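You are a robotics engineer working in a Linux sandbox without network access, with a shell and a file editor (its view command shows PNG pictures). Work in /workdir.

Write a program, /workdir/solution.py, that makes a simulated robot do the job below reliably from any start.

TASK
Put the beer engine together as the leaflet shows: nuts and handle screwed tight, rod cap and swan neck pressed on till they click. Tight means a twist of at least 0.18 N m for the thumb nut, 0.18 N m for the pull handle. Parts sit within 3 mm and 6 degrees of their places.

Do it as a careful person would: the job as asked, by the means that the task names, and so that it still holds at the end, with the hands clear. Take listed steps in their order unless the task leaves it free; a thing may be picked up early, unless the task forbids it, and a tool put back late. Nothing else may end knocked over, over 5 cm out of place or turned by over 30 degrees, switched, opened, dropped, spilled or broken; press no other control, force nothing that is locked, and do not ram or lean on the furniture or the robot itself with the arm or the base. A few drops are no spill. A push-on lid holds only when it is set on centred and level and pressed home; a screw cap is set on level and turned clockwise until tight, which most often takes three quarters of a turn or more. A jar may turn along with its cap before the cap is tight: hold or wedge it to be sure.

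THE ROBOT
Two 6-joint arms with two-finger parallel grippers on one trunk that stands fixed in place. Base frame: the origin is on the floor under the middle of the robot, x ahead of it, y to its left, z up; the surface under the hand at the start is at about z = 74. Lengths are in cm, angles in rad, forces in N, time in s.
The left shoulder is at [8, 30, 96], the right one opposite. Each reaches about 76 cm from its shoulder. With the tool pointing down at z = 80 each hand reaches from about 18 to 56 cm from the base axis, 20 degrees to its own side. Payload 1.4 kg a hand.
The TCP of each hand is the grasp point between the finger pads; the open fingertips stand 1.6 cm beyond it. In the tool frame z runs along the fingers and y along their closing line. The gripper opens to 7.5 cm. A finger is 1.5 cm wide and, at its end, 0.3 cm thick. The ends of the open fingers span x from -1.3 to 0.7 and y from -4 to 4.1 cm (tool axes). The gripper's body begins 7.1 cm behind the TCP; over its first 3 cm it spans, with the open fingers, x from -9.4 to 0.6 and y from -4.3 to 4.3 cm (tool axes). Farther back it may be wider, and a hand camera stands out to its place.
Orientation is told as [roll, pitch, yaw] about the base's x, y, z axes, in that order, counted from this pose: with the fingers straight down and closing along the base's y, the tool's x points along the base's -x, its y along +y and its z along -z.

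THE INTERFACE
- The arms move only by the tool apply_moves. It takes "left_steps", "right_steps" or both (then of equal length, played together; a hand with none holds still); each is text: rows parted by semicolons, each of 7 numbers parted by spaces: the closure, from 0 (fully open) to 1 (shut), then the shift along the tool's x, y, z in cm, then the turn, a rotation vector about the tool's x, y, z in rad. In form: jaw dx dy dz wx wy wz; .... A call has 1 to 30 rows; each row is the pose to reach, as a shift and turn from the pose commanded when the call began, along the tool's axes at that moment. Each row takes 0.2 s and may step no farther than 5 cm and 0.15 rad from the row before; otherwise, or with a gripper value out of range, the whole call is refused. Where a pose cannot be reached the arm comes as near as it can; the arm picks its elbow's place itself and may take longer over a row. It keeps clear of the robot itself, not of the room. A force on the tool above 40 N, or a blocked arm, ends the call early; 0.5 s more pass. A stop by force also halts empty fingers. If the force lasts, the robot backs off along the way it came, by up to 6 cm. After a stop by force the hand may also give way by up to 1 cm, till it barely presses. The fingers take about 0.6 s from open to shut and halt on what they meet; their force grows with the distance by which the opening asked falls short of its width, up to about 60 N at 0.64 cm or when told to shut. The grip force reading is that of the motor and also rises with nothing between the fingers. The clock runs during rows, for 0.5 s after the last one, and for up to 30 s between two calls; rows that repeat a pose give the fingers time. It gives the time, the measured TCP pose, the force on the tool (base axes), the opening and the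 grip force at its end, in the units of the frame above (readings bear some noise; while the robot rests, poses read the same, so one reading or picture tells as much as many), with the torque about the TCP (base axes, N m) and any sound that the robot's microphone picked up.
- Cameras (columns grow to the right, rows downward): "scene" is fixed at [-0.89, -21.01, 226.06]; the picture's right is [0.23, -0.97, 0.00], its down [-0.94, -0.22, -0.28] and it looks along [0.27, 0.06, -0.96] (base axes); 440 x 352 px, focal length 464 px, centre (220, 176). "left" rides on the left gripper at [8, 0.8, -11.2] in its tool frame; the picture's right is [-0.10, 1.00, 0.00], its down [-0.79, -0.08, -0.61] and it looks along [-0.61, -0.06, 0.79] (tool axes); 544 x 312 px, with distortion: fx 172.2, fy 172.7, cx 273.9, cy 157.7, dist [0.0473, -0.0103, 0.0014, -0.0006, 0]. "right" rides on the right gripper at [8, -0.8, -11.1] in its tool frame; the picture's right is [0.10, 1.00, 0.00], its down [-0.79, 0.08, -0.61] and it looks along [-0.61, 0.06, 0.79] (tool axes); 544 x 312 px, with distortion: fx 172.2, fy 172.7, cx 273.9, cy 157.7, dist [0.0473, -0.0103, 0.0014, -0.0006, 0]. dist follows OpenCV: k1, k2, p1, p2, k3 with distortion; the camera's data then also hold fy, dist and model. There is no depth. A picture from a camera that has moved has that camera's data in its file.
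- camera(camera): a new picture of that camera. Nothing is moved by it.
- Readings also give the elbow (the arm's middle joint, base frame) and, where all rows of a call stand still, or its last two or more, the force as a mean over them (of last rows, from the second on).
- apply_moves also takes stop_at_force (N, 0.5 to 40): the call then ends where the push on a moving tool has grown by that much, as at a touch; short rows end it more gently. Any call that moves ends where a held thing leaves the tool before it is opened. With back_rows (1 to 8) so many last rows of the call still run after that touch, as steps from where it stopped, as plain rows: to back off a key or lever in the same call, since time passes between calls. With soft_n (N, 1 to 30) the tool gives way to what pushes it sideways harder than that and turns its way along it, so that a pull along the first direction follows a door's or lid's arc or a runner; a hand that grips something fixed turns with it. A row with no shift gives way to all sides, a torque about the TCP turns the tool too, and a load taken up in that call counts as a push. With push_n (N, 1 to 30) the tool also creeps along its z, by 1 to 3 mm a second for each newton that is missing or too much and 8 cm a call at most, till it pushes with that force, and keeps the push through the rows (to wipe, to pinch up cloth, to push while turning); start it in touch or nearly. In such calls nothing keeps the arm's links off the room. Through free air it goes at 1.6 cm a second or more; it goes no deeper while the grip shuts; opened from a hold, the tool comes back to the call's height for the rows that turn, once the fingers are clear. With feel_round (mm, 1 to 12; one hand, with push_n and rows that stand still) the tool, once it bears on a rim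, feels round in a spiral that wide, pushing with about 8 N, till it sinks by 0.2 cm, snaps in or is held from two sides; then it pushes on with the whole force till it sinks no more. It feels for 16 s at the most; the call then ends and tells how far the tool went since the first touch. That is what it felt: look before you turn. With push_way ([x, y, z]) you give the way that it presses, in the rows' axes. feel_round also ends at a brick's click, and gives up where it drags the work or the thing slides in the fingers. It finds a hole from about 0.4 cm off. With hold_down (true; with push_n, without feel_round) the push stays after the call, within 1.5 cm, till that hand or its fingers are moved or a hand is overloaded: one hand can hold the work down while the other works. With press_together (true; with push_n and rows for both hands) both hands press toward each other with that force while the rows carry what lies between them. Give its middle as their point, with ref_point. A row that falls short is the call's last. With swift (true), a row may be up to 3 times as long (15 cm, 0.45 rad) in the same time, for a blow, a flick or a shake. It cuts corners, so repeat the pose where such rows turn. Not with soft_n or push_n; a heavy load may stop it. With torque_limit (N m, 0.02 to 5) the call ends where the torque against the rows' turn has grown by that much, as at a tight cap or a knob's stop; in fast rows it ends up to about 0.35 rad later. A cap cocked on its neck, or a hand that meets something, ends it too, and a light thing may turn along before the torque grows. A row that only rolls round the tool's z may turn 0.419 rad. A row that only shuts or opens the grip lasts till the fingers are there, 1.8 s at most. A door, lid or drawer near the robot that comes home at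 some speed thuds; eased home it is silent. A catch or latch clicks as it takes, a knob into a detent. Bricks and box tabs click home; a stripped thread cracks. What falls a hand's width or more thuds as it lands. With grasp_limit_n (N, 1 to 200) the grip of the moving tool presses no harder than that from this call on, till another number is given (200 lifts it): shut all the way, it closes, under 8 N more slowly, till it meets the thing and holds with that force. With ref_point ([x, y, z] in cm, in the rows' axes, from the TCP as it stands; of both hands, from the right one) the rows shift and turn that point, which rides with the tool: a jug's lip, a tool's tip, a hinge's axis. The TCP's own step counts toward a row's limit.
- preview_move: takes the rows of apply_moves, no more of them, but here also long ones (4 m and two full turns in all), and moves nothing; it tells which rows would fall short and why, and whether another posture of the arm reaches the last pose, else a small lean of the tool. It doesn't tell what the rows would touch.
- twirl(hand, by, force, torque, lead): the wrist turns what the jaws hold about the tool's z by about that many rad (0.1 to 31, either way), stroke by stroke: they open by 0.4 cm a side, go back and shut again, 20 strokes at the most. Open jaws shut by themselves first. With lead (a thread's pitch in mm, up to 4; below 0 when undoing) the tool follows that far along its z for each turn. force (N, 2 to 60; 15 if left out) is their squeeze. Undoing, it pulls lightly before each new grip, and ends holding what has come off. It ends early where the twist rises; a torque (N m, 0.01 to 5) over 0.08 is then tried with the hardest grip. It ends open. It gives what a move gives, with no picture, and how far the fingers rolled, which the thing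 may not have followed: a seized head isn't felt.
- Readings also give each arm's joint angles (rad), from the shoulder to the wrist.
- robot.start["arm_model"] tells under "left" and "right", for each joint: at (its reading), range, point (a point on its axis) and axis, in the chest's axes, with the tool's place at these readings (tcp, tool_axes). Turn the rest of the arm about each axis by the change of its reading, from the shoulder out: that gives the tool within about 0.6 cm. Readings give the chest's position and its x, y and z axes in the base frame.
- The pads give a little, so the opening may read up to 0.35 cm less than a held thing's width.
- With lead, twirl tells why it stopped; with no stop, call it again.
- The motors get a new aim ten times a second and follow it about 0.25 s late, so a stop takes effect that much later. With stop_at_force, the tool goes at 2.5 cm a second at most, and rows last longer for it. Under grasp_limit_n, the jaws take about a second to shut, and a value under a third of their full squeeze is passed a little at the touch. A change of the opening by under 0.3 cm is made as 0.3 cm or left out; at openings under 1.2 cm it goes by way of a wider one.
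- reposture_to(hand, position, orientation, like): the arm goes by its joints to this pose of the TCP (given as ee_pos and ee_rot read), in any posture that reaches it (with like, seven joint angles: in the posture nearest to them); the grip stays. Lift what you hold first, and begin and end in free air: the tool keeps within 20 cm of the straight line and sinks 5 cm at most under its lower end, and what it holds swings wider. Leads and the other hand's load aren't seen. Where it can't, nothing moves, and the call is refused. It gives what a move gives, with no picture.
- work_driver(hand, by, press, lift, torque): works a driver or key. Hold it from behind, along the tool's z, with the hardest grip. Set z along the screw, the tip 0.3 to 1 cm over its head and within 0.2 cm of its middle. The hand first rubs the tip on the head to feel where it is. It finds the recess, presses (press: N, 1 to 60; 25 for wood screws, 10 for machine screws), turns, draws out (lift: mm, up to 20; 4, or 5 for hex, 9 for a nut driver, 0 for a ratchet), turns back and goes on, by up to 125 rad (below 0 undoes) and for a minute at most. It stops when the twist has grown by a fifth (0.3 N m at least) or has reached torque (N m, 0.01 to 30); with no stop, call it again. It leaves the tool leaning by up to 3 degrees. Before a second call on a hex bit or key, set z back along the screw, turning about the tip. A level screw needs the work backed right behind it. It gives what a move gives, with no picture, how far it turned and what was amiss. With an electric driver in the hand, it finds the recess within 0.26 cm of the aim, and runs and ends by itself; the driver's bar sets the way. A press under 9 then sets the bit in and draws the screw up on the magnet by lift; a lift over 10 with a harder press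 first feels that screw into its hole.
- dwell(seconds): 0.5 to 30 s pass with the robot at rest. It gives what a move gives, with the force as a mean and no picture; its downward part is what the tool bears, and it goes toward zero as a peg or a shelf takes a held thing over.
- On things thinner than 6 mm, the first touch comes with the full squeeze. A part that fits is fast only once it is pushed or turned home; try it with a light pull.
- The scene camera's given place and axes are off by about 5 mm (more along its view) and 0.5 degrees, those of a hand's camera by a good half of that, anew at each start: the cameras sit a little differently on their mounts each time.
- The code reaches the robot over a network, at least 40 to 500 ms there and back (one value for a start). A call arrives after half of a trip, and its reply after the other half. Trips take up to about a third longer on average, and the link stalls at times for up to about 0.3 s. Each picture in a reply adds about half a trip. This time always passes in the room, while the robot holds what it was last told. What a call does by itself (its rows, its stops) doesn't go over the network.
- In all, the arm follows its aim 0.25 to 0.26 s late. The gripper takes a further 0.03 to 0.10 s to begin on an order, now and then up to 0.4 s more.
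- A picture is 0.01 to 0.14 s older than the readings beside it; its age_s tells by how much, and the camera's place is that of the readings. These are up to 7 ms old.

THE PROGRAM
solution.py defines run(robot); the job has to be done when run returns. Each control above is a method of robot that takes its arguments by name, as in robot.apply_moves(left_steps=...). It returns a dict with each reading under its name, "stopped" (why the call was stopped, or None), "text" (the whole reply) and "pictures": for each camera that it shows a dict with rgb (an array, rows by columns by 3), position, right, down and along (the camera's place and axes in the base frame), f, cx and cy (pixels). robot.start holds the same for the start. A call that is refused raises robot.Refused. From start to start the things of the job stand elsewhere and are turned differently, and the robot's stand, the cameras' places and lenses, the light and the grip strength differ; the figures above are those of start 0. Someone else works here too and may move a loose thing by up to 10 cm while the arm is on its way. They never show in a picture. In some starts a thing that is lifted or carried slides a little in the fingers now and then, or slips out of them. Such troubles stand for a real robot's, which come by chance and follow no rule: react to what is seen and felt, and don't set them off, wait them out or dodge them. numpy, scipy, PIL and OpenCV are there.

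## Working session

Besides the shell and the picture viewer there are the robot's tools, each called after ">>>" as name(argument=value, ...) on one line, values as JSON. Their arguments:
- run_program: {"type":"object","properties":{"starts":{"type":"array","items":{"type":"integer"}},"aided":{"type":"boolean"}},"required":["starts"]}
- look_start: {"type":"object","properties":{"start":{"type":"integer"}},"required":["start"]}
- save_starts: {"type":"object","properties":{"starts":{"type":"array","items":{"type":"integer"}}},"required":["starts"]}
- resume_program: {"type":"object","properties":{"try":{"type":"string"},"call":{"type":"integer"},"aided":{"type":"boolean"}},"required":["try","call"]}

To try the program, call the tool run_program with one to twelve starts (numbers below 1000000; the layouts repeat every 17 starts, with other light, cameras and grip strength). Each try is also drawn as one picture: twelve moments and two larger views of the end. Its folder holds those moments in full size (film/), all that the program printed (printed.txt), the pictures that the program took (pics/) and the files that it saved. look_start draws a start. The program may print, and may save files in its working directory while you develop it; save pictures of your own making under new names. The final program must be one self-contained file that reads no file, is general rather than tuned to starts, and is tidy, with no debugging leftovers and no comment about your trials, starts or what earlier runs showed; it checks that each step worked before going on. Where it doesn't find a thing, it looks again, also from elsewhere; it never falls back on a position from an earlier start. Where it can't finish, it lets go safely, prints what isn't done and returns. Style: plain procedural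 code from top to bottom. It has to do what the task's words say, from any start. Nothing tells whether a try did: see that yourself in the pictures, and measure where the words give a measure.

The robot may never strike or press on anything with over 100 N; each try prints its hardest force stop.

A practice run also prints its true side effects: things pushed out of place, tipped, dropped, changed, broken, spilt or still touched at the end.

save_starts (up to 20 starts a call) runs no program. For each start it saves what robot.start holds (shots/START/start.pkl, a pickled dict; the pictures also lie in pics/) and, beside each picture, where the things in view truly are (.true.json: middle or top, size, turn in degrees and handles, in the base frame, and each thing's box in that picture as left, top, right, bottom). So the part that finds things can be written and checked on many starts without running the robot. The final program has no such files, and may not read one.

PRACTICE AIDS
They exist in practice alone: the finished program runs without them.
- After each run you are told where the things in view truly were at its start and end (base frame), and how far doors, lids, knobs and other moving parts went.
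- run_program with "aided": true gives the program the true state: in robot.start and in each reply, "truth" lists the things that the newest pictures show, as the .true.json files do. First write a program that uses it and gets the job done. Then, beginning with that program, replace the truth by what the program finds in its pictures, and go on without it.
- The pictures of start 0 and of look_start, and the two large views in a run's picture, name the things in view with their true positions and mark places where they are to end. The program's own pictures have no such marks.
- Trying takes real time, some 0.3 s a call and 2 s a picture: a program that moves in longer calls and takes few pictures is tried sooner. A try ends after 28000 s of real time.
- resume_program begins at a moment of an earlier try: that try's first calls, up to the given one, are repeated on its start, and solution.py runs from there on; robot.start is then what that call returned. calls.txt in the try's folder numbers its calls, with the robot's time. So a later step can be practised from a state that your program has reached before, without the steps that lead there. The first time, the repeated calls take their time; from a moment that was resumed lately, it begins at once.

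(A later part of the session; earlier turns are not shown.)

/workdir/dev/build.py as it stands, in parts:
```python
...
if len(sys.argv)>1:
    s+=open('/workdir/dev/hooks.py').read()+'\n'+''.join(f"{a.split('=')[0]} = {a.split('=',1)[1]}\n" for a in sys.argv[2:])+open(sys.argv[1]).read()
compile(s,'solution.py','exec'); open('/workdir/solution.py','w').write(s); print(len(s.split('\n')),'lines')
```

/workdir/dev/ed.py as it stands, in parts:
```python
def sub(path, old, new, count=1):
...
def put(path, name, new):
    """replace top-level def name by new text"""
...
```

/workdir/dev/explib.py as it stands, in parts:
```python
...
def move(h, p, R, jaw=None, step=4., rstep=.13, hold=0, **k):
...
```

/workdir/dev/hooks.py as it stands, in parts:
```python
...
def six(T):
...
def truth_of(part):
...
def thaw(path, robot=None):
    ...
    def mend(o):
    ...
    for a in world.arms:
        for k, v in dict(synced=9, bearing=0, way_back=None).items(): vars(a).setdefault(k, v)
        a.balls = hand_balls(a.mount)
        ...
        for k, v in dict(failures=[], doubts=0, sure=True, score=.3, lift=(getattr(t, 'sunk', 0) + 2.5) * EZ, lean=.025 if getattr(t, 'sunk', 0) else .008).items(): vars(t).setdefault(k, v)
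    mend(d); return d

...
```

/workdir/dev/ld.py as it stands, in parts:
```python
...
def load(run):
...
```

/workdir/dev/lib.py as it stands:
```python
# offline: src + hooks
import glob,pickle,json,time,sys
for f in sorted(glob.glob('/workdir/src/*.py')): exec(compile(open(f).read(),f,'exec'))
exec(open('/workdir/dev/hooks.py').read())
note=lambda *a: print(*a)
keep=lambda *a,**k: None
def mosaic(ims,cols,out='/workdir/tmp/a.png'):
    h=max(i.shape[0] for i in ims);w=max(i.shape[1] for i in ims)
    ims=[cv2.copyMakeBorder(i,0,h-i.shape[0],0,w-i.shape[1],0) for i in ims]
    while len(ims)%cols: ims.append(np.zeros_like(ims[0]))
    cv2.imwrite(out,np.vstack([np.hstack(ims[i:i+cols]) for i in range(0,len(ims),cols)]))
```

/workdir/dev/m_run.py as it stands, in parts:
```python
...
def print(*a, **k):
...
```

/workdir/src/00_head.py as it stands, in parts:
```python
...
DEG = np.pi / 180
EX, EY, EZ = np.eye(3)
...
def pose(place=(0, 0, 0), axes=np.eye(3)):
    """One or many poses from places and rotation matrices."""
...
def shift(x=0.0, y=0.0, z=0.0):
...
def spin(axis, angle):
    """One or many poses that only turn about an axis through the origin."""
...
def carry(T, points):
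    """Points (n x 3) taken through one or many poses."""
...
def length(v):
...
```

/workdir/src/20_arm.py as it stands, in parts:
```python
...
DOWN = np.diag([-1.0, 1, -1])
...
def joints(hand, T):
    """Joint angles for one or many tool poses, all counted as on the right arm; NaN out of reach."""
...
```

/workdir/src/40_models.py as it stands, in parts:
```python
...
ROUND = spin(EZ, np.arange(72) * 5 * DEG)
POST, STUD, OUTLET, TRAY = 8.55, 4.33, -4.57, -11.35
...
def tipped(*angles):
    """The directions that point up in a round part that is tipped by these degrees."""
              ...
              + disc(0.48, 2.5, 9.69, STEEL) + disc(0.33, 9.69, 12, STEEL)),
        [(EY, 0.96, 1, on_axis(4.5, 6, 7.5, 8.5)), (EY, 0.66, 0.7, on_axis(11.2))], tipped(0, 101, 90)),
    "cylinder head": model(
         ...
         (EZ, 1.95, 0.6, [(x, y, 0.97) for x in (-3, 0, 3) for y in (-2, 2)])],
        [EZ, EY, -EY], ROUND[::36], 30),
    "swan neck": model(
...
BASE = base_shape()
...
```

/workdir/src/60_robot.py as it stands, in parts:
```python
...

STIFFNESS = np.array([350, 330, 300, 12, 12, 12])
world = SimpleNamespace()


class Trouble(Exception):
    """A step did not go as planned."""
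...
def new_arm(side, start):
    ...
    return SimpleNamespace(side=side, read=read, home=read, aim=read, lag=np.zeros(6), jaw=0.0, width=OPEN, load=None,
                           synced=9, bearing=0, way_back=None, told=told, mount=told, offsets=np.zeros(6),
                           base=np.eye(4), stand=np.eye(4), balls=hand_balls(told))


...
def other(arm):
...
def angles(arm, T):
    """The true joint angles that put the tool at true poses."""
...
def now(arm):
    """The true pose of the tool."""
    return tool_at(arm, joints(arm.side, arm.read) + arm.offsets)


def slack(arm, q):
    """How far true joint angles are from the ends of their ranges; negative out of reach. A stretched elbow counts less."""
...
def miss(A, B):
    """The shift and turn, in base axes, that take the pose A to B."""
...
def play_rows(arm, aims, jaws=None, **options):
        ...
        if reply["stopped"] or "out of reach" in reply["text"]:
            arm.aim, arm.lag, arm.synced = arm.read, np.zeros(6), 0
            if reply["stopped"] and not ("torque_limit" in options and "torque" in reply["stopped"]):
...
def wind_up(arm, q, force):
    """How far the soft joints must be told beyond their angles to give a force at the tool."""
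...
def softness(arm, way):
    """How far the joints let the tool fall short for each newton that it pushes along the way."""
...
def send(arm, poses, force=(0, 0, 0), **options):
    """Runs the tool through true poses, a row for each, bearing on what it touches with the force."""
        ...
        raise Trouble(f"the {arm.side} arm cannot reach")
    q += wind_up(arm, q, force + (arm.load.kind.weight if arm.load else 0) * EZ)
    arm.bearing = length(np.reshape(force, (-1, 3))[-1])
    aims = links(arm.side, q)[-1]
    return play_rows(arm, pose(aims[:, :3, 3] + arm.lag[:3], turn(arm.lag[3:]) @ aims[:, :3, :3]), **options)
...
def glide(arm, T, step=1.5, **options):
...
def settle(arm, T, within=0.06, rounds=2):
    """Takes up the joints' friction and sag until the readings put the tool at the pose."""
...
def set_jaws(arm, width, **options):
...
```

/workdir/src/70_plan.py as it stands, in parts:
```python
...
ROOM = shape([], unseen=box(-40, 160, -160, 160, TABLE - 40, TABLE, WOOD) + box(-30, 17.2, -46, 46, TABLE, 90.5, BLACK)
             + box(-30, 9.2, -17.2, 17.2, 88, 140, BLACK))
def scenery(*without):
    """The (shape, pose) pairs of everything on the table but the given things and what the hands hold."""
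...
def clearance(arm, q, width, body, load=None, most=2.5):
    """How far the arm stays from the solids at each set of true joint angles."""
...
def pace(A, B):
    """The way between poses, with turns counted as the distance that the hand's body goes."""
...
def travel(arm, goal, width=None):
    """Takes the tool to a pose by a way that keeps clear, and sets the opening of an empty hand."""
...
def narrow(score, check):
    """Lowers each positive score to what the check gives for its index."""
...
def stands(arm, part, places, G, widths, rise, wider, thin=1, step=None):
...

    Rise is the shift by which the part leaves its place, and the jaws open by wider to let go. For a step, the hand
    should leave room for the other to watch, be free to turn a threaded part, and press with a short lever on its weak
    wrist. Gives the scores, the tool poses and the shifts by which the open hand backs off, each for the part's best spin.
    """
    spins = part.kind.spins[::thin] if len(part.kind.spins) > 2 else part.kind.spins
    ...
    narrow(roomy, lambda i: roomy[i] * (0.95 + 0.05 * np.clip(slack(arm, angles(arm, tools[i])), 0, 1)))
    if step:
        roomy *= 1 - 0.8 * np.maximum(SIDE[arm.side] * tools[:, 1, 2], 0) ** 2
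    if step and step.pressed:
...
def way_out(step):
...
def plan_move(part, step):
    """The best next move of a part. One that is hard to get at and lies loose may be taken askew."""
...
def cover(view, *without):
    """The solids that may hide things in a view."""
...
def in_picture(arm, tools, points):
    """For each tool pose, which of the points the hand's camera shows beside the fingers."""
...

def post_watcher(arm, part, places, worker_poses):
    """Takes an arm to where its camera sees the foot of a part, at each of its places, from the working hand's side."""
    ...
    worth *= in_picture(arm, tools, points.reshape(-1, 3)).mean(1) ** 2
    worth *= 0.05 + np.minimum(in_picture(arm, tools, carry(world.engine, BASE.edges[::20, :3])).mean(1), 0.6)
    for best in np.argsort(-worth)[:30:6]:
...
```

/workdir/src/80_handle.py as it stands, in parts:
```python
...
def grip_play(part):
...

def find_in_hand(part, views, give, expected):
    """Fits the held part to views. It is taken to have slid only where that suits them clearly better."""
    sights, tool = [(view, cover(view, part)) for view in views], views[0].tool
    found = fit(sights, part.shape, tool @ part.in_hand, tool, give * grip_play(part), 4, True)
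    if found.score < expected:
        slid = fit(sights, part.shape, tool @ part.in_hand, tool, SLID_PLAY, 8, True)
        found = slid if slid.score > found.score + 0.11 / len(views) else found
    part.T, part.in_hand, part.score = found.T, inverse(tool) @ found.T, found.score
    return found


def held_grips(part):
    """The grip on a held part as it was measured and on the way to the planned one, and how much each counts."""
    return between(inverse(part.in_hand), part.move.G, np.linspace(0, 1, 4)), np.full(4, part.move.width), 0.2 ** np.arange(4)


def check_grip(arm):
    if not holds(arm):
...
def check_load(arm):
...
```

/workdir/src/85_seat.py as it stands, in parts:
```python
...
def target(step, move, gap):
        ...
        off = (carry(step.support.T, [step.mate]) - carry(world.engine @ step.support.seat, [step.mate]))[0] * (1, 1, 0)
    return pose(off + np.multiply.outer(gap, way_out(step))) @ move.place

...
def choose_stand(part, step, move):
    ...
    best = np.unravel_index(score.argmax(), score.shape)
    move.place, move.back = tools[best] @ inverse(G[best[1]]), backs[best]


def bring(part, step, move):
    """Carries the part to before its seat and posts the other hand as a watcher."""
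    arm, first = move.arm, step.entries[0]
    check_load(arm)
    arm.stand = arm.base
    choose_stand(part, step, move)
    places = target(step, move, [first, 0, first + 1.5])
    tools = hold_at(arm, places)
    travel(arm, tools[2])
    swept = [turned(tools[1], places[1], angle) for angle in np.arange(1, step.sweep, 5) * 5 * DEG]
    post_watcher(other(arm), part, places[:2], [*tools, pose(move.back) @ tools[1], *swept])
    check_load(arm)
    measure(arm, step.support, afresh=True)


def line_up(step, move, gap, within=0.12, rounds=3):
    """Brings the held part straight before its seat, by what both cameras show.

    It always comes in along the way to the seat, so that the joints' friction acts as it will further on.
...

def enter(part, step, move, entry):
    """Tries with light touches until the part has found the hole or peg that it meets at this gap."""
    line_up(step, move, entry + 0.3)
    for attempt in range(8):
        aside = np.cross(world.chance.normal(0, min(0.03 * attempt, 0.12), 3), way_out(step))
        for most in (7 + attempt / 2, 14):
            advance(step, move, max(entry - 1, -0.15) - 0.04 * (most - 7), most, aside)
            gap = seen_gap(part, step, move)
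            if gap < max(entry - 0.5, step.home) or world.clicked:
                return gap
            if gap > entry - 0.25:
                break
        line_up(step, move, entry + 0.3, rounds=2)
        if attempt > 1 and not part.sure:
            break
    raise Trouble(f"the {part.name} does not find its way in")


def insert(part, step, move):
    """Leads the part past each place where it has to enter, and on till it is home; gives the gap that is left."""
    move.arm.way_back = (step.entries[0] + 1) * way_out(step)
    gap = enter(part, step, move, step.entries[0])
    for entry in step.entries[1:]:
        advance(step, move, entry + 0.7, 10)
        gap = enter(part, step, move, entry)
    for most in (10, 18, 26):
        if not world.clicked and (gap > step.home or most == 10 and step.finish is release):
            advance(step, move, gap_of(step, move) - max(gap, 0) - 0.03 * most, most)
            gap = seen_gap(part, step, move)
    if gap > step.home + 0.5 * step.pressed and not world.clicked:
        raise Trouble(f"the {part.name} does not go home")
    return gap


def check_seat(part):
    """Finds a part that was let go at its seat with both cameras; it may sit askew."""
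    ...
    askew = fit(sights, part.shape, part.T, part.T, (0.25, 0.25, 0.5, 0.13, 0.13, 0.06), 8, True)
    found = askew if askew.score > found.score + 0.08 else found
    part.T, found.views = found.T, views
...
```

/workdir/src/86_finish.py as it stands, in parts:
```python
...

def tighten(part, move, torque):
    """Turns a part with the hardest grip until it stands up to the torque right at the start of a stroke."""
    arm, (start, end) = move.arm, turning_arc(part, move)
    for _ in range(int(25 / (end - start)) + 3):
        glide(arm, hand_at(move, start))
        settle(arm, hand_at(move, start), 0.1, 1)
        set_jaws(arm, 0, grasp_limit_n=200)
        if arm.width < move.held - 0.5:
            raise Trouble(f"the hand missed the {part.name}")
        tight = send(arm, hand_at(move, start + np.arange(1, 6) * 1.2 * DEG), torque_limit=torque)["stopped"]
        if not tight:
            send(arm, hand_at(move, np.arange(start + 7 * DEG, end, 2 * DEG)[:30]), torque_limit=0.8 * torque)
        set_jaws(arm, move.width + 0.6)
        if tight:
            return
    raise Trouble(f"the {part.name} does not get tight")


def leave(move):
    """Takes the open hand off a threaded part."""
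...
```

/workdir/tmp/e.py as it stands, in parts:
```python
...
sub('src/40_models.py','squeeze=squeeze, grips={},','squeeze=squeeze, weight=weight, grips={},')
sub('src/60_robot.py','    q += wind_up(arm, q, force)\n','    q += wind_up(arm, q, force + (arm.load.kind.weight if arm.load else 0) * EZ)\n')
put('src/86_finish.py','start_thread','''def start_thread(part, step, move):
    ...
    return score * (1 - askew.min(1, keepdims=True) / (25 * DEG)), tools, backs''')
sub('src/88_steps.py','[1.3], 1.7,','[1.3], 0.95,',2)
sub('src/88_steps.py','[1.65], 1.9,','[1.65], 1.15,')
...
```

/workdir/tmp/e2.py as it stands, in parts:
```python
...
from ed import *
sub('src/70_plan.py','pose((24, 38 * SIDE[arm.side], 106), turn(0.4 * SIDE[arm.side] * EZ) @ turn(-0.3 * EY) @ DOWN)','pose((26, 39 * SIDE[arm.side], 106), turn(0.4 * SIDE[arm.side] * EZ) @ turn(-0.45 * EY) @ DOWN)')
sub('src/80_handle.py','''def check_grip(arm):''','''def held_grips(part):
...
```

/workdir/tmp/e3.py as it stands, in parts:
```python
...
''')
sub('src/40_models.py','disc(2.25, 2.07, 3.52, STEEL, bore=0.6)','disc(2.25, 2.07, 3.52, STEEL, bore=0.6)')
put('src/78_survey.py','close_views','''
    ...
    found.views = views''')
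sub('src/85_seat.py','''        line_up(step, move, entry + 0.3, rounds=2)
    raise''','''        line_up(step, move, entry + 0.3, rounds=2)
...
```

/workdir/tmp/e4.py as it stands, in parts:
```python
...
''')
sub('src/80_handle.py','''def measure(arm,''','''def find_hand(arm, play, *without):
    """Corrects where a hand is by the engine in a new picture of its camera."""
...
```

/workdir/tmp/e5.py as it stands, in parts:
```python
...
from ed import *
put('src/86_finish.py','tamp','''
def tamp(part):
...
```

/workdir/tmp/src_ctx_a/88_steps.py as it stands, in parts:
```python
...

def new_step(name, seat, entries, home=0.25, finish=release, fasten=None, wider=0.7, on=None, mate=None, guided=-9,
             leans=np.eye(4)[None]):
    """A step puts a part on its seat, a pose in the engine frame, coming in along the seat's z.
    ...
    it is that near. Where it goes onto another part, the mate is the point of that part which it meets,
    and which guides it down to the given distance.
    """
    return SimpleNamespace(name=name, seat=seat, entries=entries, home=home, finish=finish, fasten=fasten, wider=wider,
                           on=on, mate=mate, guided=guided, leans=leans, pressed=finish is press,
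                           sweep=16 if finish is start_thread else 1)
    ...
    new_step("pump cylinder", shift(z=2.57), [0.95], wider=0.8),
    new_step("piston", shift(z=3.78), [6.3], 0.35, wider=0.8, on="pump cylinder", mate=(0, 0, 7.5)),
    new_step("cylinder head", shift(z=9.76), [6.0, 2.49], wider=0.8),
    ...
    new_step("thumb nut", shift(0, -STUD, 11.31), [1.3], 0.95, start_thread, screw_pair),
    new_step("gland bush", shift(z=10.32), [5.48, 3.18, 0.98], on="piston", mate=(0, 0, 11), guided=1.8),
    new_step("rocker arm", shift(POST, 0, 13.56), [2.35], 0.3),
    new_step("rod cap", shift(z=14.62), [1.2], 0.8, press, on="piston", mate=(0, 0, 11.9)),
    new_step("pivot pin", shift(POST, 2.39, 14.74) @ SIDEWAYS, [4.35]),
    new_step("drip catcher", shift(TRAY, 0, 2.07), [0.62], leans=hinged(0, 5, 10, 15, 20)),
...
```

```bash
cd /workdir && grep -h "FOUND pump cyl" runs/047_start*/log.txt | cut -c15-150; python3 dev/lg.py 47:24 229 323 | cut -c1-140 | grep -v "^[0-9]* m "; grep "sight pump cyl" runs/047_start24/log.txt | cut -c1-190; python3 - <<'E'
import json,glob
for s in range(17):
    f=glob.glob(f'shots/{s}/pics/*scene*.true.json')
    if not f: f=glob.glob(f'shots/{s}/*scene*.true.json')
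    d=json.load(open(f[0])); d=d['things'] if isinstance(d,dict) else d
    print(s,[(t['name'],t['tilt']) for t in d if t['tilt']>20 and t['name'] not in('pivot pin','leaflet')],end='; ')
E
```

```text
 FOUND pump cylinder [67.1 21.5 77.6] tilt 0 yaw -162 merit 0.18 sure True err [ 2.3 -4.5 -0.1] true tilt 0 yaw -21.0
 FOUND pump cylinder [57.6 49.6 77.7] tilt 0 yaw -158 merit 0.32 sure True err [ 0.5 -0.4  0. ] true tilt 0 yaw 124.0
 FOUND pump cylinder [34.5 32.4 77.7] tilt 0 yaw -165 merit 0.24 sure True err [0.5 0.7 0. ] true tilt 0 yaw 52.0
 FOUND pump cylinder [28.8 51.9 77.7] tilt 0 yaw -100 merit 0.25 sure True err [ 0.2  0.5 -0. ] true tilt 0 yaw -72.0
 FOUND pump cylinder [35.5 23.5 77.8] tilt 0 yaw -86 merit 0.25 sure True err [0.2 0.2 0.1] true tilt 0 yaw 136.0
 FOUND pump cylinder [45.7 47.5 77.8] tilt 0 yaw 132 merit 0.23 sure True err [-0.   0.4  0.1] true tilt 0 yaw -100.0
 FOUND pump cylinder [50.2 55.6 77.8] tilt 0 yaw -109 merit 0.31 sure True err [-0.1  0.4  0.1] true tilt 0 yaw 121.0
 FOUND pump cylinder [35.9 38.2 77.8] tilt 0 yaw 150 merit 0.23 sure True err [0.3 0.3 0.1] true tilt 0 yaw -57.0
FOUND pump cylinder [62.8 24.7 77.7] tilt 0 yaw -106 merit 0.24 sure True err [ 0.  -0.1  0. ] true tilt 0 yaw -123.0
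 FOUND pump cylinder [41.2 25.5 77.7] tilt 0 yaw 167 merit 0.23 sure True err [0.2 0.7 0. ] true tilt 0 yaw -67.0
 FOUND pump cylinder [39.9 35.2 77.6] tilt 0 yaw 140 merit 0.26 sure True err [ 0.2  0.2 -0.1] true tilt 0 yaw -160.0
 FOUND pump cylinder [37.9 20.7 77.7] tilt 0 yaw 143 merit 0.31 sure True err [ 0.2 -0.1 -0. ] true tilt 0 yaw 8.0
== 047_start24
229 CHECK inlet poppet [. -.02 2.46] z[-.3 -.] yaw-.0 sc [.28 .3] e-t [.32 .4 -.12] tt 0 z [76.6, 79.3]
229 STEP 2 pump cylinder (330, 138)
229 PLAN pump cylinder right score 1.09 final True width 5.44 tilt 65 az 5 G [-.72 . 5.11]
241 load .42 [61] e-t [.67 -.32 .12] tt 0 z [76.1, 83.7]
242  . r 16 at [-16.2 -20.08 12.68] F [-2 -2 0] w 2.18  the held thing left the tool  the held thing left the tool
242 PRINT pump cylinder: the right arm  the held thing left the tool
281 AGAIN pump cylinder [36.4 26.3 76.6] tilt 90 yaw 88 merit .23 sure True err [.1 .5 -.1] tt 90 yaw 178.0 placed False
281 PLAN pump cylinder left score 1.10 final True width 5.44 tilt 60 az -25 G [-1.05 . 6.49]
292 load .53 [69] e-t [.09 .55 -.] tt 90 z [75.3, 82.9]
295 load .30 [43] e-t [.43 .39 .14] tt 179 z [78.4, 86.1]
297 INHAND pump cylinder [-.02 -.09 -.01] [.6 .3 -.6]
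318 SEATED pump cylinder .01 [.01 .08 2.58] z[. .1] yaw64.9
323 CHECK pump cylinder [.02 .03 2.59] z[.3 -.] yaw-.0 sc [.52 .39] e-t [.33 .39 -.16] tt 180 z [76.7, 84.2]
323 STEP 3 piston (330, 163)
323 PLAN piston right score 1.10 final True width .96 tilt 55 az -0 G [-.69 . 7.74]
[232 460s 949r] sight pump cylinder score 0.29 [106] x [-0.3  2.1  1.2  0.  -0.  -0.   0.2] stand [ 0.14 -1.04 -0.35] est-true [0.14 0.66 0.08] true tilt 0 yaw 136.0 (est -86) z [74.0, 81.5]
[234 462s 951r] sight pump cylinder score 0.31 [80] x [-0.7 -0.4  0.1 -0.   0.   0.  -1.2 -0.2  0.1  0.1] stand [ 0.22 -1.11 -0.33] est-true [0.11 0.69 0.08] true tilt 0 yaw 136.0 (est -86) 
[236 464s 953r] sight pump cylinder score 0.33 [81] x [ 0.2 -0.1  0.1 -0.   0.   0.  -0.1 -0.1  0.1 -0.1 -0.1  0.1 -0.1] stand [ 0.22 -1.08 -0.35] est-true [0.11 0.68 0.08] true tilt 0 yaw 1
[283 564s 1047r] sight pump cylinder score 0.49 [95] x [-0.4  0.1 -0.  -0.   0.   0.1  0. ] stand [ 0.2  -0.06  0.01] est-true [-0.01  0.49 -0.07] true tilt 90 yaw 178.0 (est 89) z [72.9, 80
[285 566s 1049r] sight pump cylinder score 0.58 [87] x [ 0.3 -0.1  0.2 -0.   0.  -0.1  0.6  0.1  0.1 -0. ] stand [ 0.16 -0.06 -0.  ] est-true [ 0.01  0.49 -0.07] true tilt 90 yaw 178.0 (est 
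[287 568s 1050r] sight pump cylinder score 0.55 [80] x [-0.  -0.1  0.   0.  -0.  -0.2  0.3 -0.3  0.   0.6 -0.4  0.  -0.1] stand [ 0.14 -0.04 -0.02] est-true [ 0.02  0.49 -0.07] true tilt 90 
0 []; 1 []; 2 []; 3 []; 4 []; 5 []; 6 []; 7 []; 8 []; 9 []; 10 [('gland bush', 180)]; 11 [('inlet poppet', 124)]; 12 []; 13 []; 14 []; 15 []; 16 []; 
```

```bash
cd /workdir && cp -r src tmp/src_0104_0130 && cat > tmp/e1.py <<'E'
import sys; sys.path.insert(0,'dev')
from ed import *
R='src/60_robot.py'
sub(R,"""STIFFNESS = np.array([350, 330, 300, 12, 12, 12])
""","""STIFFNESS = np.array([350, 330, 300, 12, 12, 12])
# Under a push, the links bend by this share of the joints' give, which the readings do not show.
FLEX = np.array([0.3, 0.3, 0.5, 0.065, 0.1, 0.05])
""")
sub(R,"synced=9, bearing=0, way_back=None, told=told, mount=told, offsets=np.zeros(6),\n                           base=np.eye(4),","synced=9, bearing=0, bent=0, way_back=None, told=told, mount=told, offsets=np.zeros(6),\n                           base=np.eye(4),")
sub(R,"joints(arm.side, arm.read) + arm.offsets)","joints(arm.side, arm.read) + arm.offsets - arm.bent)")
sub(R,"arm.aim, arm.lag, arm.synced = arm.read, np.zeros(6), 0","arm.aim, arm.lag, arm.synced, arm.bearing, arm.bent = arm.read, np.zeros(6), 0, 0, 0")
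sub(R,"""    q += wind_up(arm, q, force + (arm.load.kind.weight if arm.load else 0) * EZ)
    arm.bearing = length(np.reshape(force, (-1, 3))[-1])
""","""    bent = FLEX * wind_up(arm, q, force)
    q += bent + wind_up(arm, q, force + (arm.load.kind.weight if arm.load else 0) * EZ)
    arm.bearing, arm.bent = length(np.reshape(force, (-1, 3))[-1]), bent[-1]
""")
sub('dev/hooks.py',"dict(synced=9, bearing=0,","dict(synced=9, bent=0, bearing=0,")
sub('dev/hooks.py',"    mend(d); return d","        if hasattr(t, 'move'): vars(t.move).setdefault('aside', np.zeros(3)); vars(t.move).setdefault('in_hand', t.in_hand)\n    mend(d); return d")

S='src/85_seat.py'
sub(S,"    return pose(off + np.multiply.outer(gap, way_out(step))) @ move.place","    return pose(off + move.aside + np.multiply.outer(gap, way_out(step))) @ move.place")
sub(S,"""    move.place, move.back = tools[best] @ inverse(G[best[1]]), backs[best]
""","""    move.place, move.back, move.aside = tools[best] @ inverse(G[best[1]]), backs[best], np.zeros(3)
""")
put(S,'bring','''
def bring(part, step, move):
    """Carries the part to before its seat and posts the other hand as a watcher."""
    arm, first = move.arm, step.entries[0]
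    check_load(arm)
    arm.stand = arm.base
    choose_stand(part, step, move)
    hovers = first + np.array([1.5, 1.2, 0.9, 0.6])
    hover = hovers[np.argmax(slack(arm, angles(arm, hold_at(arm, target(step, move, hovers)))) > 0.02)]
    places = target(step, move, [first, 0, hover])
    tools = hold_at(arm, places)
    travel(arm, tools[2])
    swept = [turned(tools[1], places[1], angle) for angle in np.arange(1, step.sweep, 5) * 5 * DEG]
    post_watcher(other(arm), part, places[:2], [*tools, pose(move.back) @ tools[1], *swept])
    check_load(arm)
    measure(arm, step.support, afresh=True)
    move.in_hand = part.in_hand
''')
put(S,'advance','''
def advance(step, move, gap, most):
    """Moves the held part along its way until the readings put it at the gap, or the most force does not move it.

    A part that sticks is moved on by force, as aiming far ahead of it would bend the wrist and cock the part.
    """
    arm, way = move.arm, -way_out(step)
    soft, here = softness(arm, way), gap_of(step, move)
    told, bearing, force, gone = here, 0, 0, 0.3
    while here > gap + 0.08 and not world.clicked:
        goal = max(here - np.clip(0.25 + gone, 0.25, 0.7), gap)
        limit = max(most - (here - goal) / soft, 0)
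        force, rows = min(force, limit), int(abs(told - goal) / 0.16) + 2
        send(arm, hold_at(arm, target(step, move, np.linspace(told, goal, rows)[1:])),
             np.outer(np.linspace(bearing, force, rows)[1:], way))
        gone, here, told, bearing = here - gap_of(step, move), gap_of(step, move), goal, force
        if gone < 0.08 and force > limit - 1:
            return
        force = max(force + 0.8 * (here - goal) / soft + 2.3 * (gone < 0.08), 0)
''')
put(S,'enter','''
def enter(part, step, move, entry):
    """Tries with light touches, on a spiral round the aim, until the part has found the hole or peg at this gap."""
    for attempt in range(14):
        move.aside = (world.engine @ step.seat @ spin(EZ, 2.4 * attempt))[:3, 0] * 0.07 * (np.sign(attempt) + np.sqrt(attempt))
        line_up(step, move, entry + 0.3, rounds=2 if attempt else 3)
        if pace(inverse(part.in_hand), inverse(move.in_hand)) > 3.5:
            raise Trouble(f"the {part.name} has turned in the hand")
        for most in (7 + attempt / 4, 14, 21, 28)[:4 if step.tight else 2]:
            advance(step, move, max(entry - 0.9, -0.15), most)
            gap = seen_gap(part, step, move)
            if gap < max(entry - 0.5, step.home) or world.clicked:
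                return gap
            if gap > entry - 0.25:
                break
        if attempt > 3 and not part.sure:
            break
    raise Trouble(f"the {part.name} does not find its way in")
''')
put(S,'insert','''
def insert(part, step, move):
    """Leads the part past each place where it has to enter, and on till it is home; gives the gap that is left."""
    move.arm.way_back = (step.entries[0] + 1) * way_out(step)
    gap = enter(part, step, move, step.entries[0])
    for entry in step.entries[1:]:
        advance(step, move, entry + 0.7, 10)
        gap = enter(part, step, move, entry)
    for most in (10, 18, 26, 26, 32, 32)[:6 if step.tight else 3]:
        if not world.clicked and (gap > step.home / (2 if step.tight else 1) or most == 10 and step.finish is release):
            with suppress(Trouble):
                advance(step, move, gap_of(step, move) - max(gap, 0) - 0.3, most)
            gap = seen_gap(part, step, move)
    if gap > step.home + 0.5 * step.pressed and not world.clicked:
        raise Trouble(f"the {part.name} does not go home")
    return gap
''')
sub(S,"askew.score > found.score + 0.08","askew.score > found.score + 0.18")

T='src/88_steps.py'
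sub(T,"""guided=-9,
             leans=np.eye(4)[None]):""","""guided=-9,
             leans=np.eye(4)[None], tight=False):""")
sub(T,"and which guides it down to the given distance.","and which guides it down to the given distance. A tight part may need a firm push all the way.")
sub(T,"leans=leans, pressed","leans=leans, tight=tight, pressed")
sub(T,'mate=(0, 0, 7.5))','mate=(0, 0, 7.5), tight=True)')
sub(T,'guided=1.8)','guided=1.8, tight=True)')
sub(T,'SIDEWAYS, [4.35])','SIDEWAYS, [4.45], tight=True)')
sub('src/40_models.py',"[EZ, EY, -EY], ROUND[::36], 30)","[EZ, EY, -EY], ROUND[::36], 55)")
sub('src/40_models.py',"tipped(0, 101, 90)),","tipped(0, 101, 90), squeeze=55),")

F='src/86_finish.py'
put(F,'tighten','''
def tighten(part, move, torque):
    """Turns a part with the hardest grip until it stands up to the torque right at the start of a stroke."""
    arm, (start, end) = move.arm, turning_arc(part, move)
    for _ in range(int(25 / (end - start)) + 3):
        glide(arm, hand_at(move, start))
        settle(arm, hand_at(move, start), 0.1, 1)
        set_jaws(arm, 0, grasp_limit_n=200)
        if arm.width < move.held - 0.5:
            raise Trouble(f"the hand missed the {part.name}")
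        before = now(arm)
        tight = (send(arm, hand_at(move, start + np.arange(1, 6) * 1.2 * DEG), torque_limit=torque)["stopped"]
                 or send(arm, hand_at(move, np.arange(start + 7 * DEG, end, 2 * DEG)[:30]), torque_limit=0.8 * torque)["stopped"]
                 and abs(miss(before, now(arm))[5]) < 10 * DEG)
        set_jaws(arm, move.width + 0.6)
        if tight:
            return
    raise Trouble(f"the {part.name} does not get tight")
''')

P='src/70_plan.py'
sub(P,"""    if step:
        roomy *= 1 - 0.8""","""    loose = gather([(ROOM, shift(z=-99))] + scenery(part, *[thing for thing in world.things if thing.placed or thing.holds])[1:])
    narrow(roomy, lambda i: roomy[i] * (0.5 + 0.25 * clearance(arm, angles(arm, tools[i]), wide[i], loose, most=2)))
    if step:
        narrow(roomy, lambda i: roomy[i] * np.minimum(0.5 + 5 * sees_engine(arm, tools[i]), 1))
        roomy *= 1 - 0.8""")
E
python3 tmp/e1.py; grep -n "def new_thing" -A8 src/*.py | cut -c1-200; grep -n "new_thing(" src/*.py | cut -c1-200; sed -n '/^def gaps/,/^def first/p' src/10_shapes.py
```

```text
src/78_survey.py:5:def new_thing(name, body, T, sunk=0):
src/78_survey.py-6-    """A thing on the table. A part comes free by its lift, and may lean by about so many radians."""
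src/78_survey.py-7-    return SimpleNamespace(name=name, shape=body, T=T, kind=KINDS.get(name), placed=False, sure=True, failures=[], doubts=0,
src/78_survey.py-8-                           merit=0, lift=(sunk + 2.5) * EZ, lean=0.025 if sunk else 0.008)
src/78_survey.py-9-
src/78_survey.py-10-
src/78_survey.py-11-UNSEEN = new_thing("unseen things", shape([], unseen=box(15, 100, -90, 90, TABLE, 96, GLASS)
src/78_survey.py-12-                                          + box(66, 100, -90, 90, TABLE, 101, GLASS)), np.eye(4))
src/78_survey.py-13-
src/78_survey.py:5:def new_thing(name, body, T, sunk=0):
src/78_survey.py:11:UNSEEN = new_thing("unseen things", shape([], unseen=box(15, 100, -90, 90, TABLE, 96, GLASS)
src/78_survey.py:81:    thing = new_thing(name, body, None)
src/78_survey.py:122:        world.things.append(new_thing(name, body, found.T))
src/78_survey.py:123:        world.things += [new_thing(part, KINDS[part].shape, found.T @ at, sunk) for part, at, sunk in held]
src/78_survey.py:127:            world.things.append(new_thing(name, room, found.T))
src/78_survey.py:132:        part = new_thing(name, KINDS[name].shape, None)
def gaps(body, centres, radii, most=2.5):
    """For each set of balls (sets x balls x 3), the least distance from the solids, up to most."""
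    flat = centres.reshape(-1, 3).astype("f4")
    radii = np.broadcast_to(radii, centres.shape[:-1]).ravel().astype("f4")
    least, columns, reach = np.full(len(flat), most, "f4"), flat.T.copy(), radii + np.float32(most)
    half = np.where(body.round[:, None], np.maximum(body.size, body.size[:, [1, 0, 2]]), body.size)
    half, middle = (np.abs(body.T[:, :3, :3]) @ half[..., None])[..., 0].astype("f4"), body.T[:, :3, 3].astype("f4")
    low, high = (columns - reach).min(1, initial=1e3), (columns + reach).max(1, initial=-1e3)
    for i in np.flatnonzero(np.all((middle + half > low) & (middle - half < high), 1)):
        near = np.flatnonzero(np.abs(columns[2] - middle[i, 2]) - reach < half[i, 2])
        for axis in (1, 0):
            near = near[np.abs(columns[axis, near] - middle[i, axis]) - reach[near] < half[i, axis]]
        if len(near):
            least[near] = np.minimum(least[near], distances(subset(body, [i]), flat[near])[0] - radii[near])
    return least.reshape(centres.shape[:-1]).min(-1)


def first_hits(body, eye, targets, swell=0.0):
```

```bash
cd /workdir && cat > tmp/e2.py <<'E'
import sys; sys.path.insert(0,'dev')
from ed import *
P='src/70_plan.py'
sub(P,"""    loose = gather([(ROOM, shift(z=-99))] + scenery(part, *[thing for thing in world.things if thing.placed or thing.holds])[1:])
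    narrow(roomy, lambda i: roomy[i] * (0.5 + 0.25 * clearance(arm, angles(arm, tools[i]), wide[i], loose, most=2)))
""","""    loose = [(thing.shape, thing.T) for thing in world.things if thing.kind and not thing.placed and thing is not part]
    if loose:
        narrow(roomy, lambda i: roomy[i] * (0.6 + 0.2 * clearance(arm, angles(arm, tools[i]), wide[i], gather(loose), most=2)))
""")
sub(P,"""For a step, the hand
    should leave room for the other to watch, be free to turn a threaded part, and press with a short lever on its weak
    wrist. Gives the scores, the tool poses and the shifts by which the open hand backs off, each for the part's best spin.""",
"""For a step, the hand
    should see the engine, leave room for the other to watch, be free to turn a threaded part, and press with a short lever
    on its weak wrist. Gives the scores, the tool poses and the shifts by which the open hand backs off, each for the part's
    best spin.""")
sub(P,'''def post_watcher(''','''def sees_engine(arm, tools):
    """For each tool pose, the share of the engine's base that is in the picture."""
    return in_picture(arm, tools, carry(world.engine, BASE.edges[::20, :3])).mean(1)


def post_watcher(''')
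sub(P,"np.minimum(in_picture(arm, tools, carry(world.engine, BASE.edges[::20, :3])).mean(1), 0.6)","np.minimum(sees_engine(arm, tools), 0.6)")
H='src/80_handle.py'
put(H,'find_in_hand','''
def find_in_hand(part, views, give, expected):
    """Fits the held part to views. It is taken to have slid, a little or far, only where that suits them clearly better."""
    sights, tool = [(view, cover(view, part)) for view in views], views[0].tool
    T, pads = tool @ part.in_hand, tool @ shift(-0.2, 0, 0.8)
    found = fit(sights, part.shape, T, tool, give * grip_play(part), 4, True)
    if found.score < expected:
        slid = fit(sights, part.shape, T, tool, SLID_PLAY, 8, True)
        found = slid if slid.score > found.score + 0.11 / len(views) else found
    if found.score < min(expected, 0.25):
        down = tool[:3, 1] * tool[2, 1] - EZ
        slid = max((fit(sights, part.shape, pose(way * down) @ moved(T, pads, (0, 0, 0, 0, angle, 0)), pads, 0.7 * SLID_PLAY, 3, True)
                    for way in (0, 1) for angle in (-0.5, -0.25, 0, 0.25, 0.5)), key=lambda f: f.score)
        found = slid if slid.score > found.score + 0.18 / np.sqrt(len(views)) else found
    part.T, part.in_hand, part.score = found.T, inverse(tool) @ found.T, found.score
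    return found
''')
E
python3 tmp/e2.py; cat > tmp/t1.py <<'E'
import sys; sys.path.insert(0,'dev')
from lib import *
snap=lambda *a,**k:None
d=thaw(glob.glob('runs/047_start33/ck/*before_14.pkl')[0]); arm=world.arms[1]
for tilt in range(40,95,10):
    T=world.engine@shift(POST,0,17.12+13.4+2)@spin(EZ,120*DEG)@spin(EY,-tilt*DEG)@pose(axes=DOWN)
    print(tilt,sees_engine(arm,T[None]),end=' ')
t=time.time(); plan_move(named('pull handle'),STEPS[14]); print(time.time()-t)
fs=sorted(glob.glob('runs/047_start29/ck/10[2-5]*v_[lm]*neck.pkl'))
for f in fs[:4]:
    d=thaw(f); part,views=d['part'],d['views']; part.in_hand=inverse(part.move.G); t=time.time()
    r=find_in_hand(part,views,1,.25); print(f[-30:],len(views),round(r.score,2),six(part.in_hand@part.move.G),truth_of(part),round(time.time()-t,1))
E
OMP_NUM_THREADS=1 python3 tmp/t1.py | grep -v ^load
```

```text
40 [0.14] 50 [0.] 60 [0.] 70 [0.] 80 [0.] 90 [0.] PLAN pull handle right score 0.53 final True width 3.64 tilt 80 az 25 G [-0.72  0.   13.32]
0.2157299518585205
9/ck/1033_v_load_swan_neck.pkl 1 0.19 [-0.02 -0.    0.02] [3.  0.2 2.1] est-true [0.6  0.1  1.44] true tilt 23 yaw -75.0 (est -95) z [76.4, 93.3] 0.6
9/ck/1037_v_load_swan_neck.pkl 1 0.27 [0.34 0.04 0.25] [ 0.1 12.8 -2. ] est-true [0.96 0.51 0.29] true tilt 22 yaw -70.0 (est -85) z [86.2, 103.0] 0.1
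k/1039_v_measure_swan_neck.pkl 2 0.27 [0.63 0.03 0.36] [ 0.8  8.8 -1.9] est-true [0.73 0.25 0.23] true tilt 22 yaw -70.0 (est -86) z [86.2, 103.0] 0.2
k/1042_v_measure_swan_neck.pkl 2 0.26 [0.57 0.07 0.04] [-0.1 -1.2 -3. ] est-true [ 0.14 -0.04  0.85] true tilt 14 yaw -75.0 (est -90) z [86.1, 102.7] 0.2
```

```bash
cd /workdir && OMP_NUM_THREADS=1 python3 tmp/v.py '047_start29/ck/1039_v_measure*' '047_start33/ck/11[2-4]*_v_measure_swan*'; grep -h "measure swan" runs/047_start{17,20,24,26,27,28,31,32,33}/log.txt | sed -E 's/.*scores \[([^]]*)\].*/\1/' | awk 'NR%6==1{printf "%s/%s ",$2,$5}'
```

```text
0.21/0.39 0.24/0.27 0.26/0.29 0.23/0.22 0.37/0.24 0.3/0.21 0.27/0.51 0.34/0.47 0.29/0.33 0.04/0.48 0.23/0.39 
```

View /workdir/tmp/a.png

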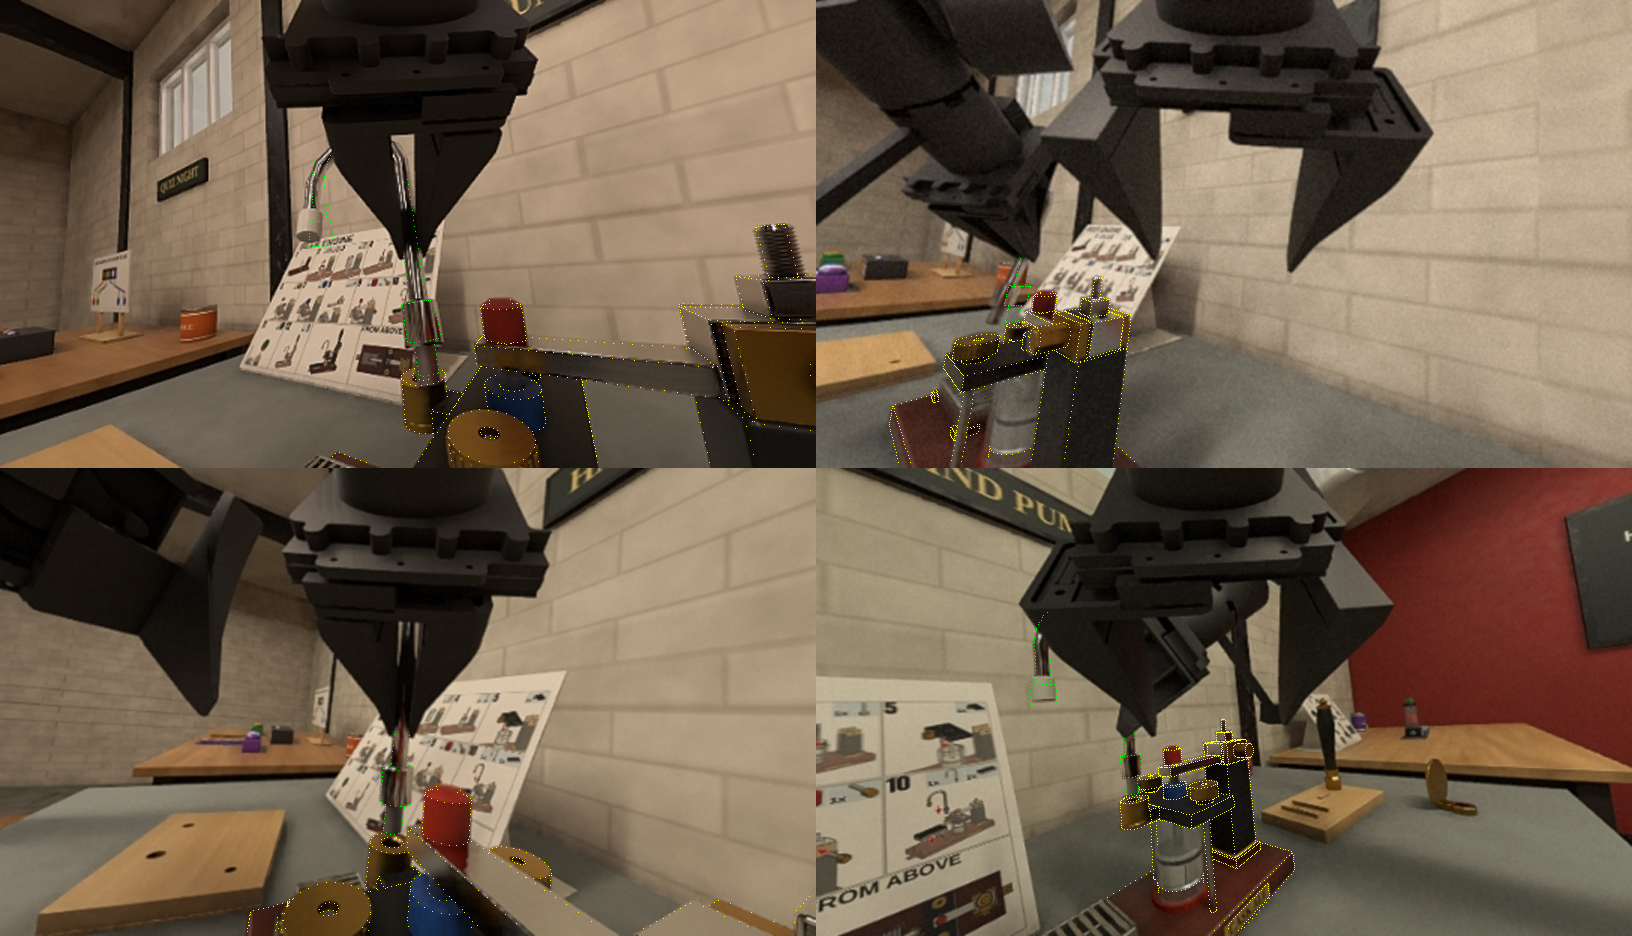

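```bash
cd /workdir && cat > tmp/t1.py <<'E'
import sys; sys.path.insert(0,'dev')
from lib import *
snap=lambda *a,**k:None
d=thaw(glob.glob('runs/047_start33/ck/*before_14.pkl')[0]); arm=world.arms[1]
for tilt in range(40,95,10):
    T=world.engine@shift(POST,0,17.12+13.4+1.5)@spin(EZ,120*DEG)@spin(EY,-tilt*DEG)@pose(axes=DOWN)
    print(tilt,in_picture(arm,T[None],carry(world.engine@STEPS[14].seat,[(0,0,z) for z in range(-8,9,2)])).astype(int),end=' ')
print()
fs=sorted(glob.glob('runs/047_start29/ck/10[2-5]*v_[lm]*neck.pkl'))
for f in fs[:3]:
    d=thaw(f); part,views=d['part'],d['views']; part.in_hand=inverse(part.move.G); t=time.time()
    sights, tool = [(view, cover(view, part)) for view in views], views[0].tool
    T, pads = tool @ part.in_hand, tool @ shift(-0.2, 0, 0.8)
    down = tool[:3, 1] * tool[2, 1] - EZ
    print(f[-30:],len(views), fit(sights, part.shape, T, tool, grip_play(part), 4, True).score)
    play=np.hstack([np.diag(0.7*SLID_PLAY),grip_play(part)])
    R=sorted((fit(sights, part.shape, pose(way * down) @ moved(T, pads, (0, 0, 0, 0, angle, 0)), pads, play, 3, True) for way in (0, .7,1.4) for angle in (-0.45,-.3,-.15, 0, .15,0.3, 0.45)), key=lambda f: -f.score)
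    for r in R[:4]:
        part.T=r.T; print('  ',round(r.score,2),r.counts,six(inverse(tool)@r.T@part.move.G),truth_of(part)[:40],round(time.time()-t,1))
E
OMP_NUM_THREADS=1 python3 tmp/t1.py | grep -v ^load; sed -n '/^def neck_shape/,/^def /p' src/40_models.py
```

```text
40 [[0 0 0 0 0 1 1 1 1]] 50 [[0 0 0 0 0 0 1 1 1]] 60 [[0 0 0 0 0 0 0 1 1]] 70 [[0 0 0 0 0 0 0 0 1]] 80 [[0 0 0 0 0 0 0 0 1]] 90 [[0 0 0 0 0 0 0 0 1]] 
9/ck/1033_v_load_swan_neck.pkl 1 0.19462492116849486
   0.33 [178] [0.67 0.   0.46] [-0.6 18.9 -0.9] est-true [ 0.8   0.41 -0.26] true tilt 2 1.0
   0.33 [188] [ 0.78 -0.01  0.6 ] [ 0.5 28.5  0.4] est-true [ 1.12  0.45 -0.91] true tilt 2 1.0
   0.33 [178] [0.68 0.02 0.33] [ 0.3 18.4 -0.6] est-true [ 0.73  0.36 -0.2 ] true tilt 2 1.0
   0.31 [133] [ 1.3  -0.04  0.62] [ -1.7 -12.   -1.8] est-true [-0.32 -0.16  0.39] true tilt 2 1.0
9/ck/1037_v_load_swan_neck.pkl 1 0.15863436306447312
   0.35 [185] [ 0.78 -0.02  0.79] [-0.7 23.8 -0.9] est-true [ 1.4   0.7  -0.84] true tilt 2 1.0
   0.35 [171] [ 1.01 -0.03  0.12] [-6.9 11.9 -5.3] est-true [ 0.11  0.22 -0.11] true tilt 2 1.0
   0.33 [189] [ 0.87 -0.    0.27] [-4.4 17.7 -3.2] est-true [ 0.6   0.42 -0.32] true tilt 2 1.0
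   0.32 [174] [ 0.87 -0.02  0.58] [-1.6 13.5 -2.4] est-true [ 0.92  0.48 -0.34] true tilt 2 1.0
k/1039_v_measure_swan_neck.pkl 2 0.14814397757181258
   0.3 [189 107] [0.91 0.01 0.12] [-4.2 18.2 -3.1] est-true [ 0.37  0.18 -0.22] true tilt 2 1.7
   0.29 [196 124] [0.84 0.   0.18] [-6.1 22.1 -3.5] est-true [ 0.4   0.27 -0.34] true tilt 2 1.7
   0.28 [171  88] [ 1.   -0.02  0.43] [-2.6 11.9 -3.2] est-true [ 0.51  0.19 -0.22] true tilt 2 1.7
   0.28 [190 112] [0.87 0.02 0.09] [-2.5 19.7 -2.1] est-true [ 0.51  0.19 -0.27] true tilt 2 1.7
def neck_shape():
    bow = [(3.26 * np.cos(a) - 3.26, 0, 12.82 + 3.26 * np.sin(a)) for a in np.linspace(0, np.pi, 11)]
    return shape(disc(0.87, 1.57, 3.42, STEEL) + pipe([(0, 0, 3.42)] + bow + [(-6.52, 0, 9.5)], 0.44, STEEL)
                 + disc(0.76, 8.12, 9.5, WHITE, shift(-6.52)) + disc(0.51, 0, 1.57, STEEL))


def clip_shape():
```

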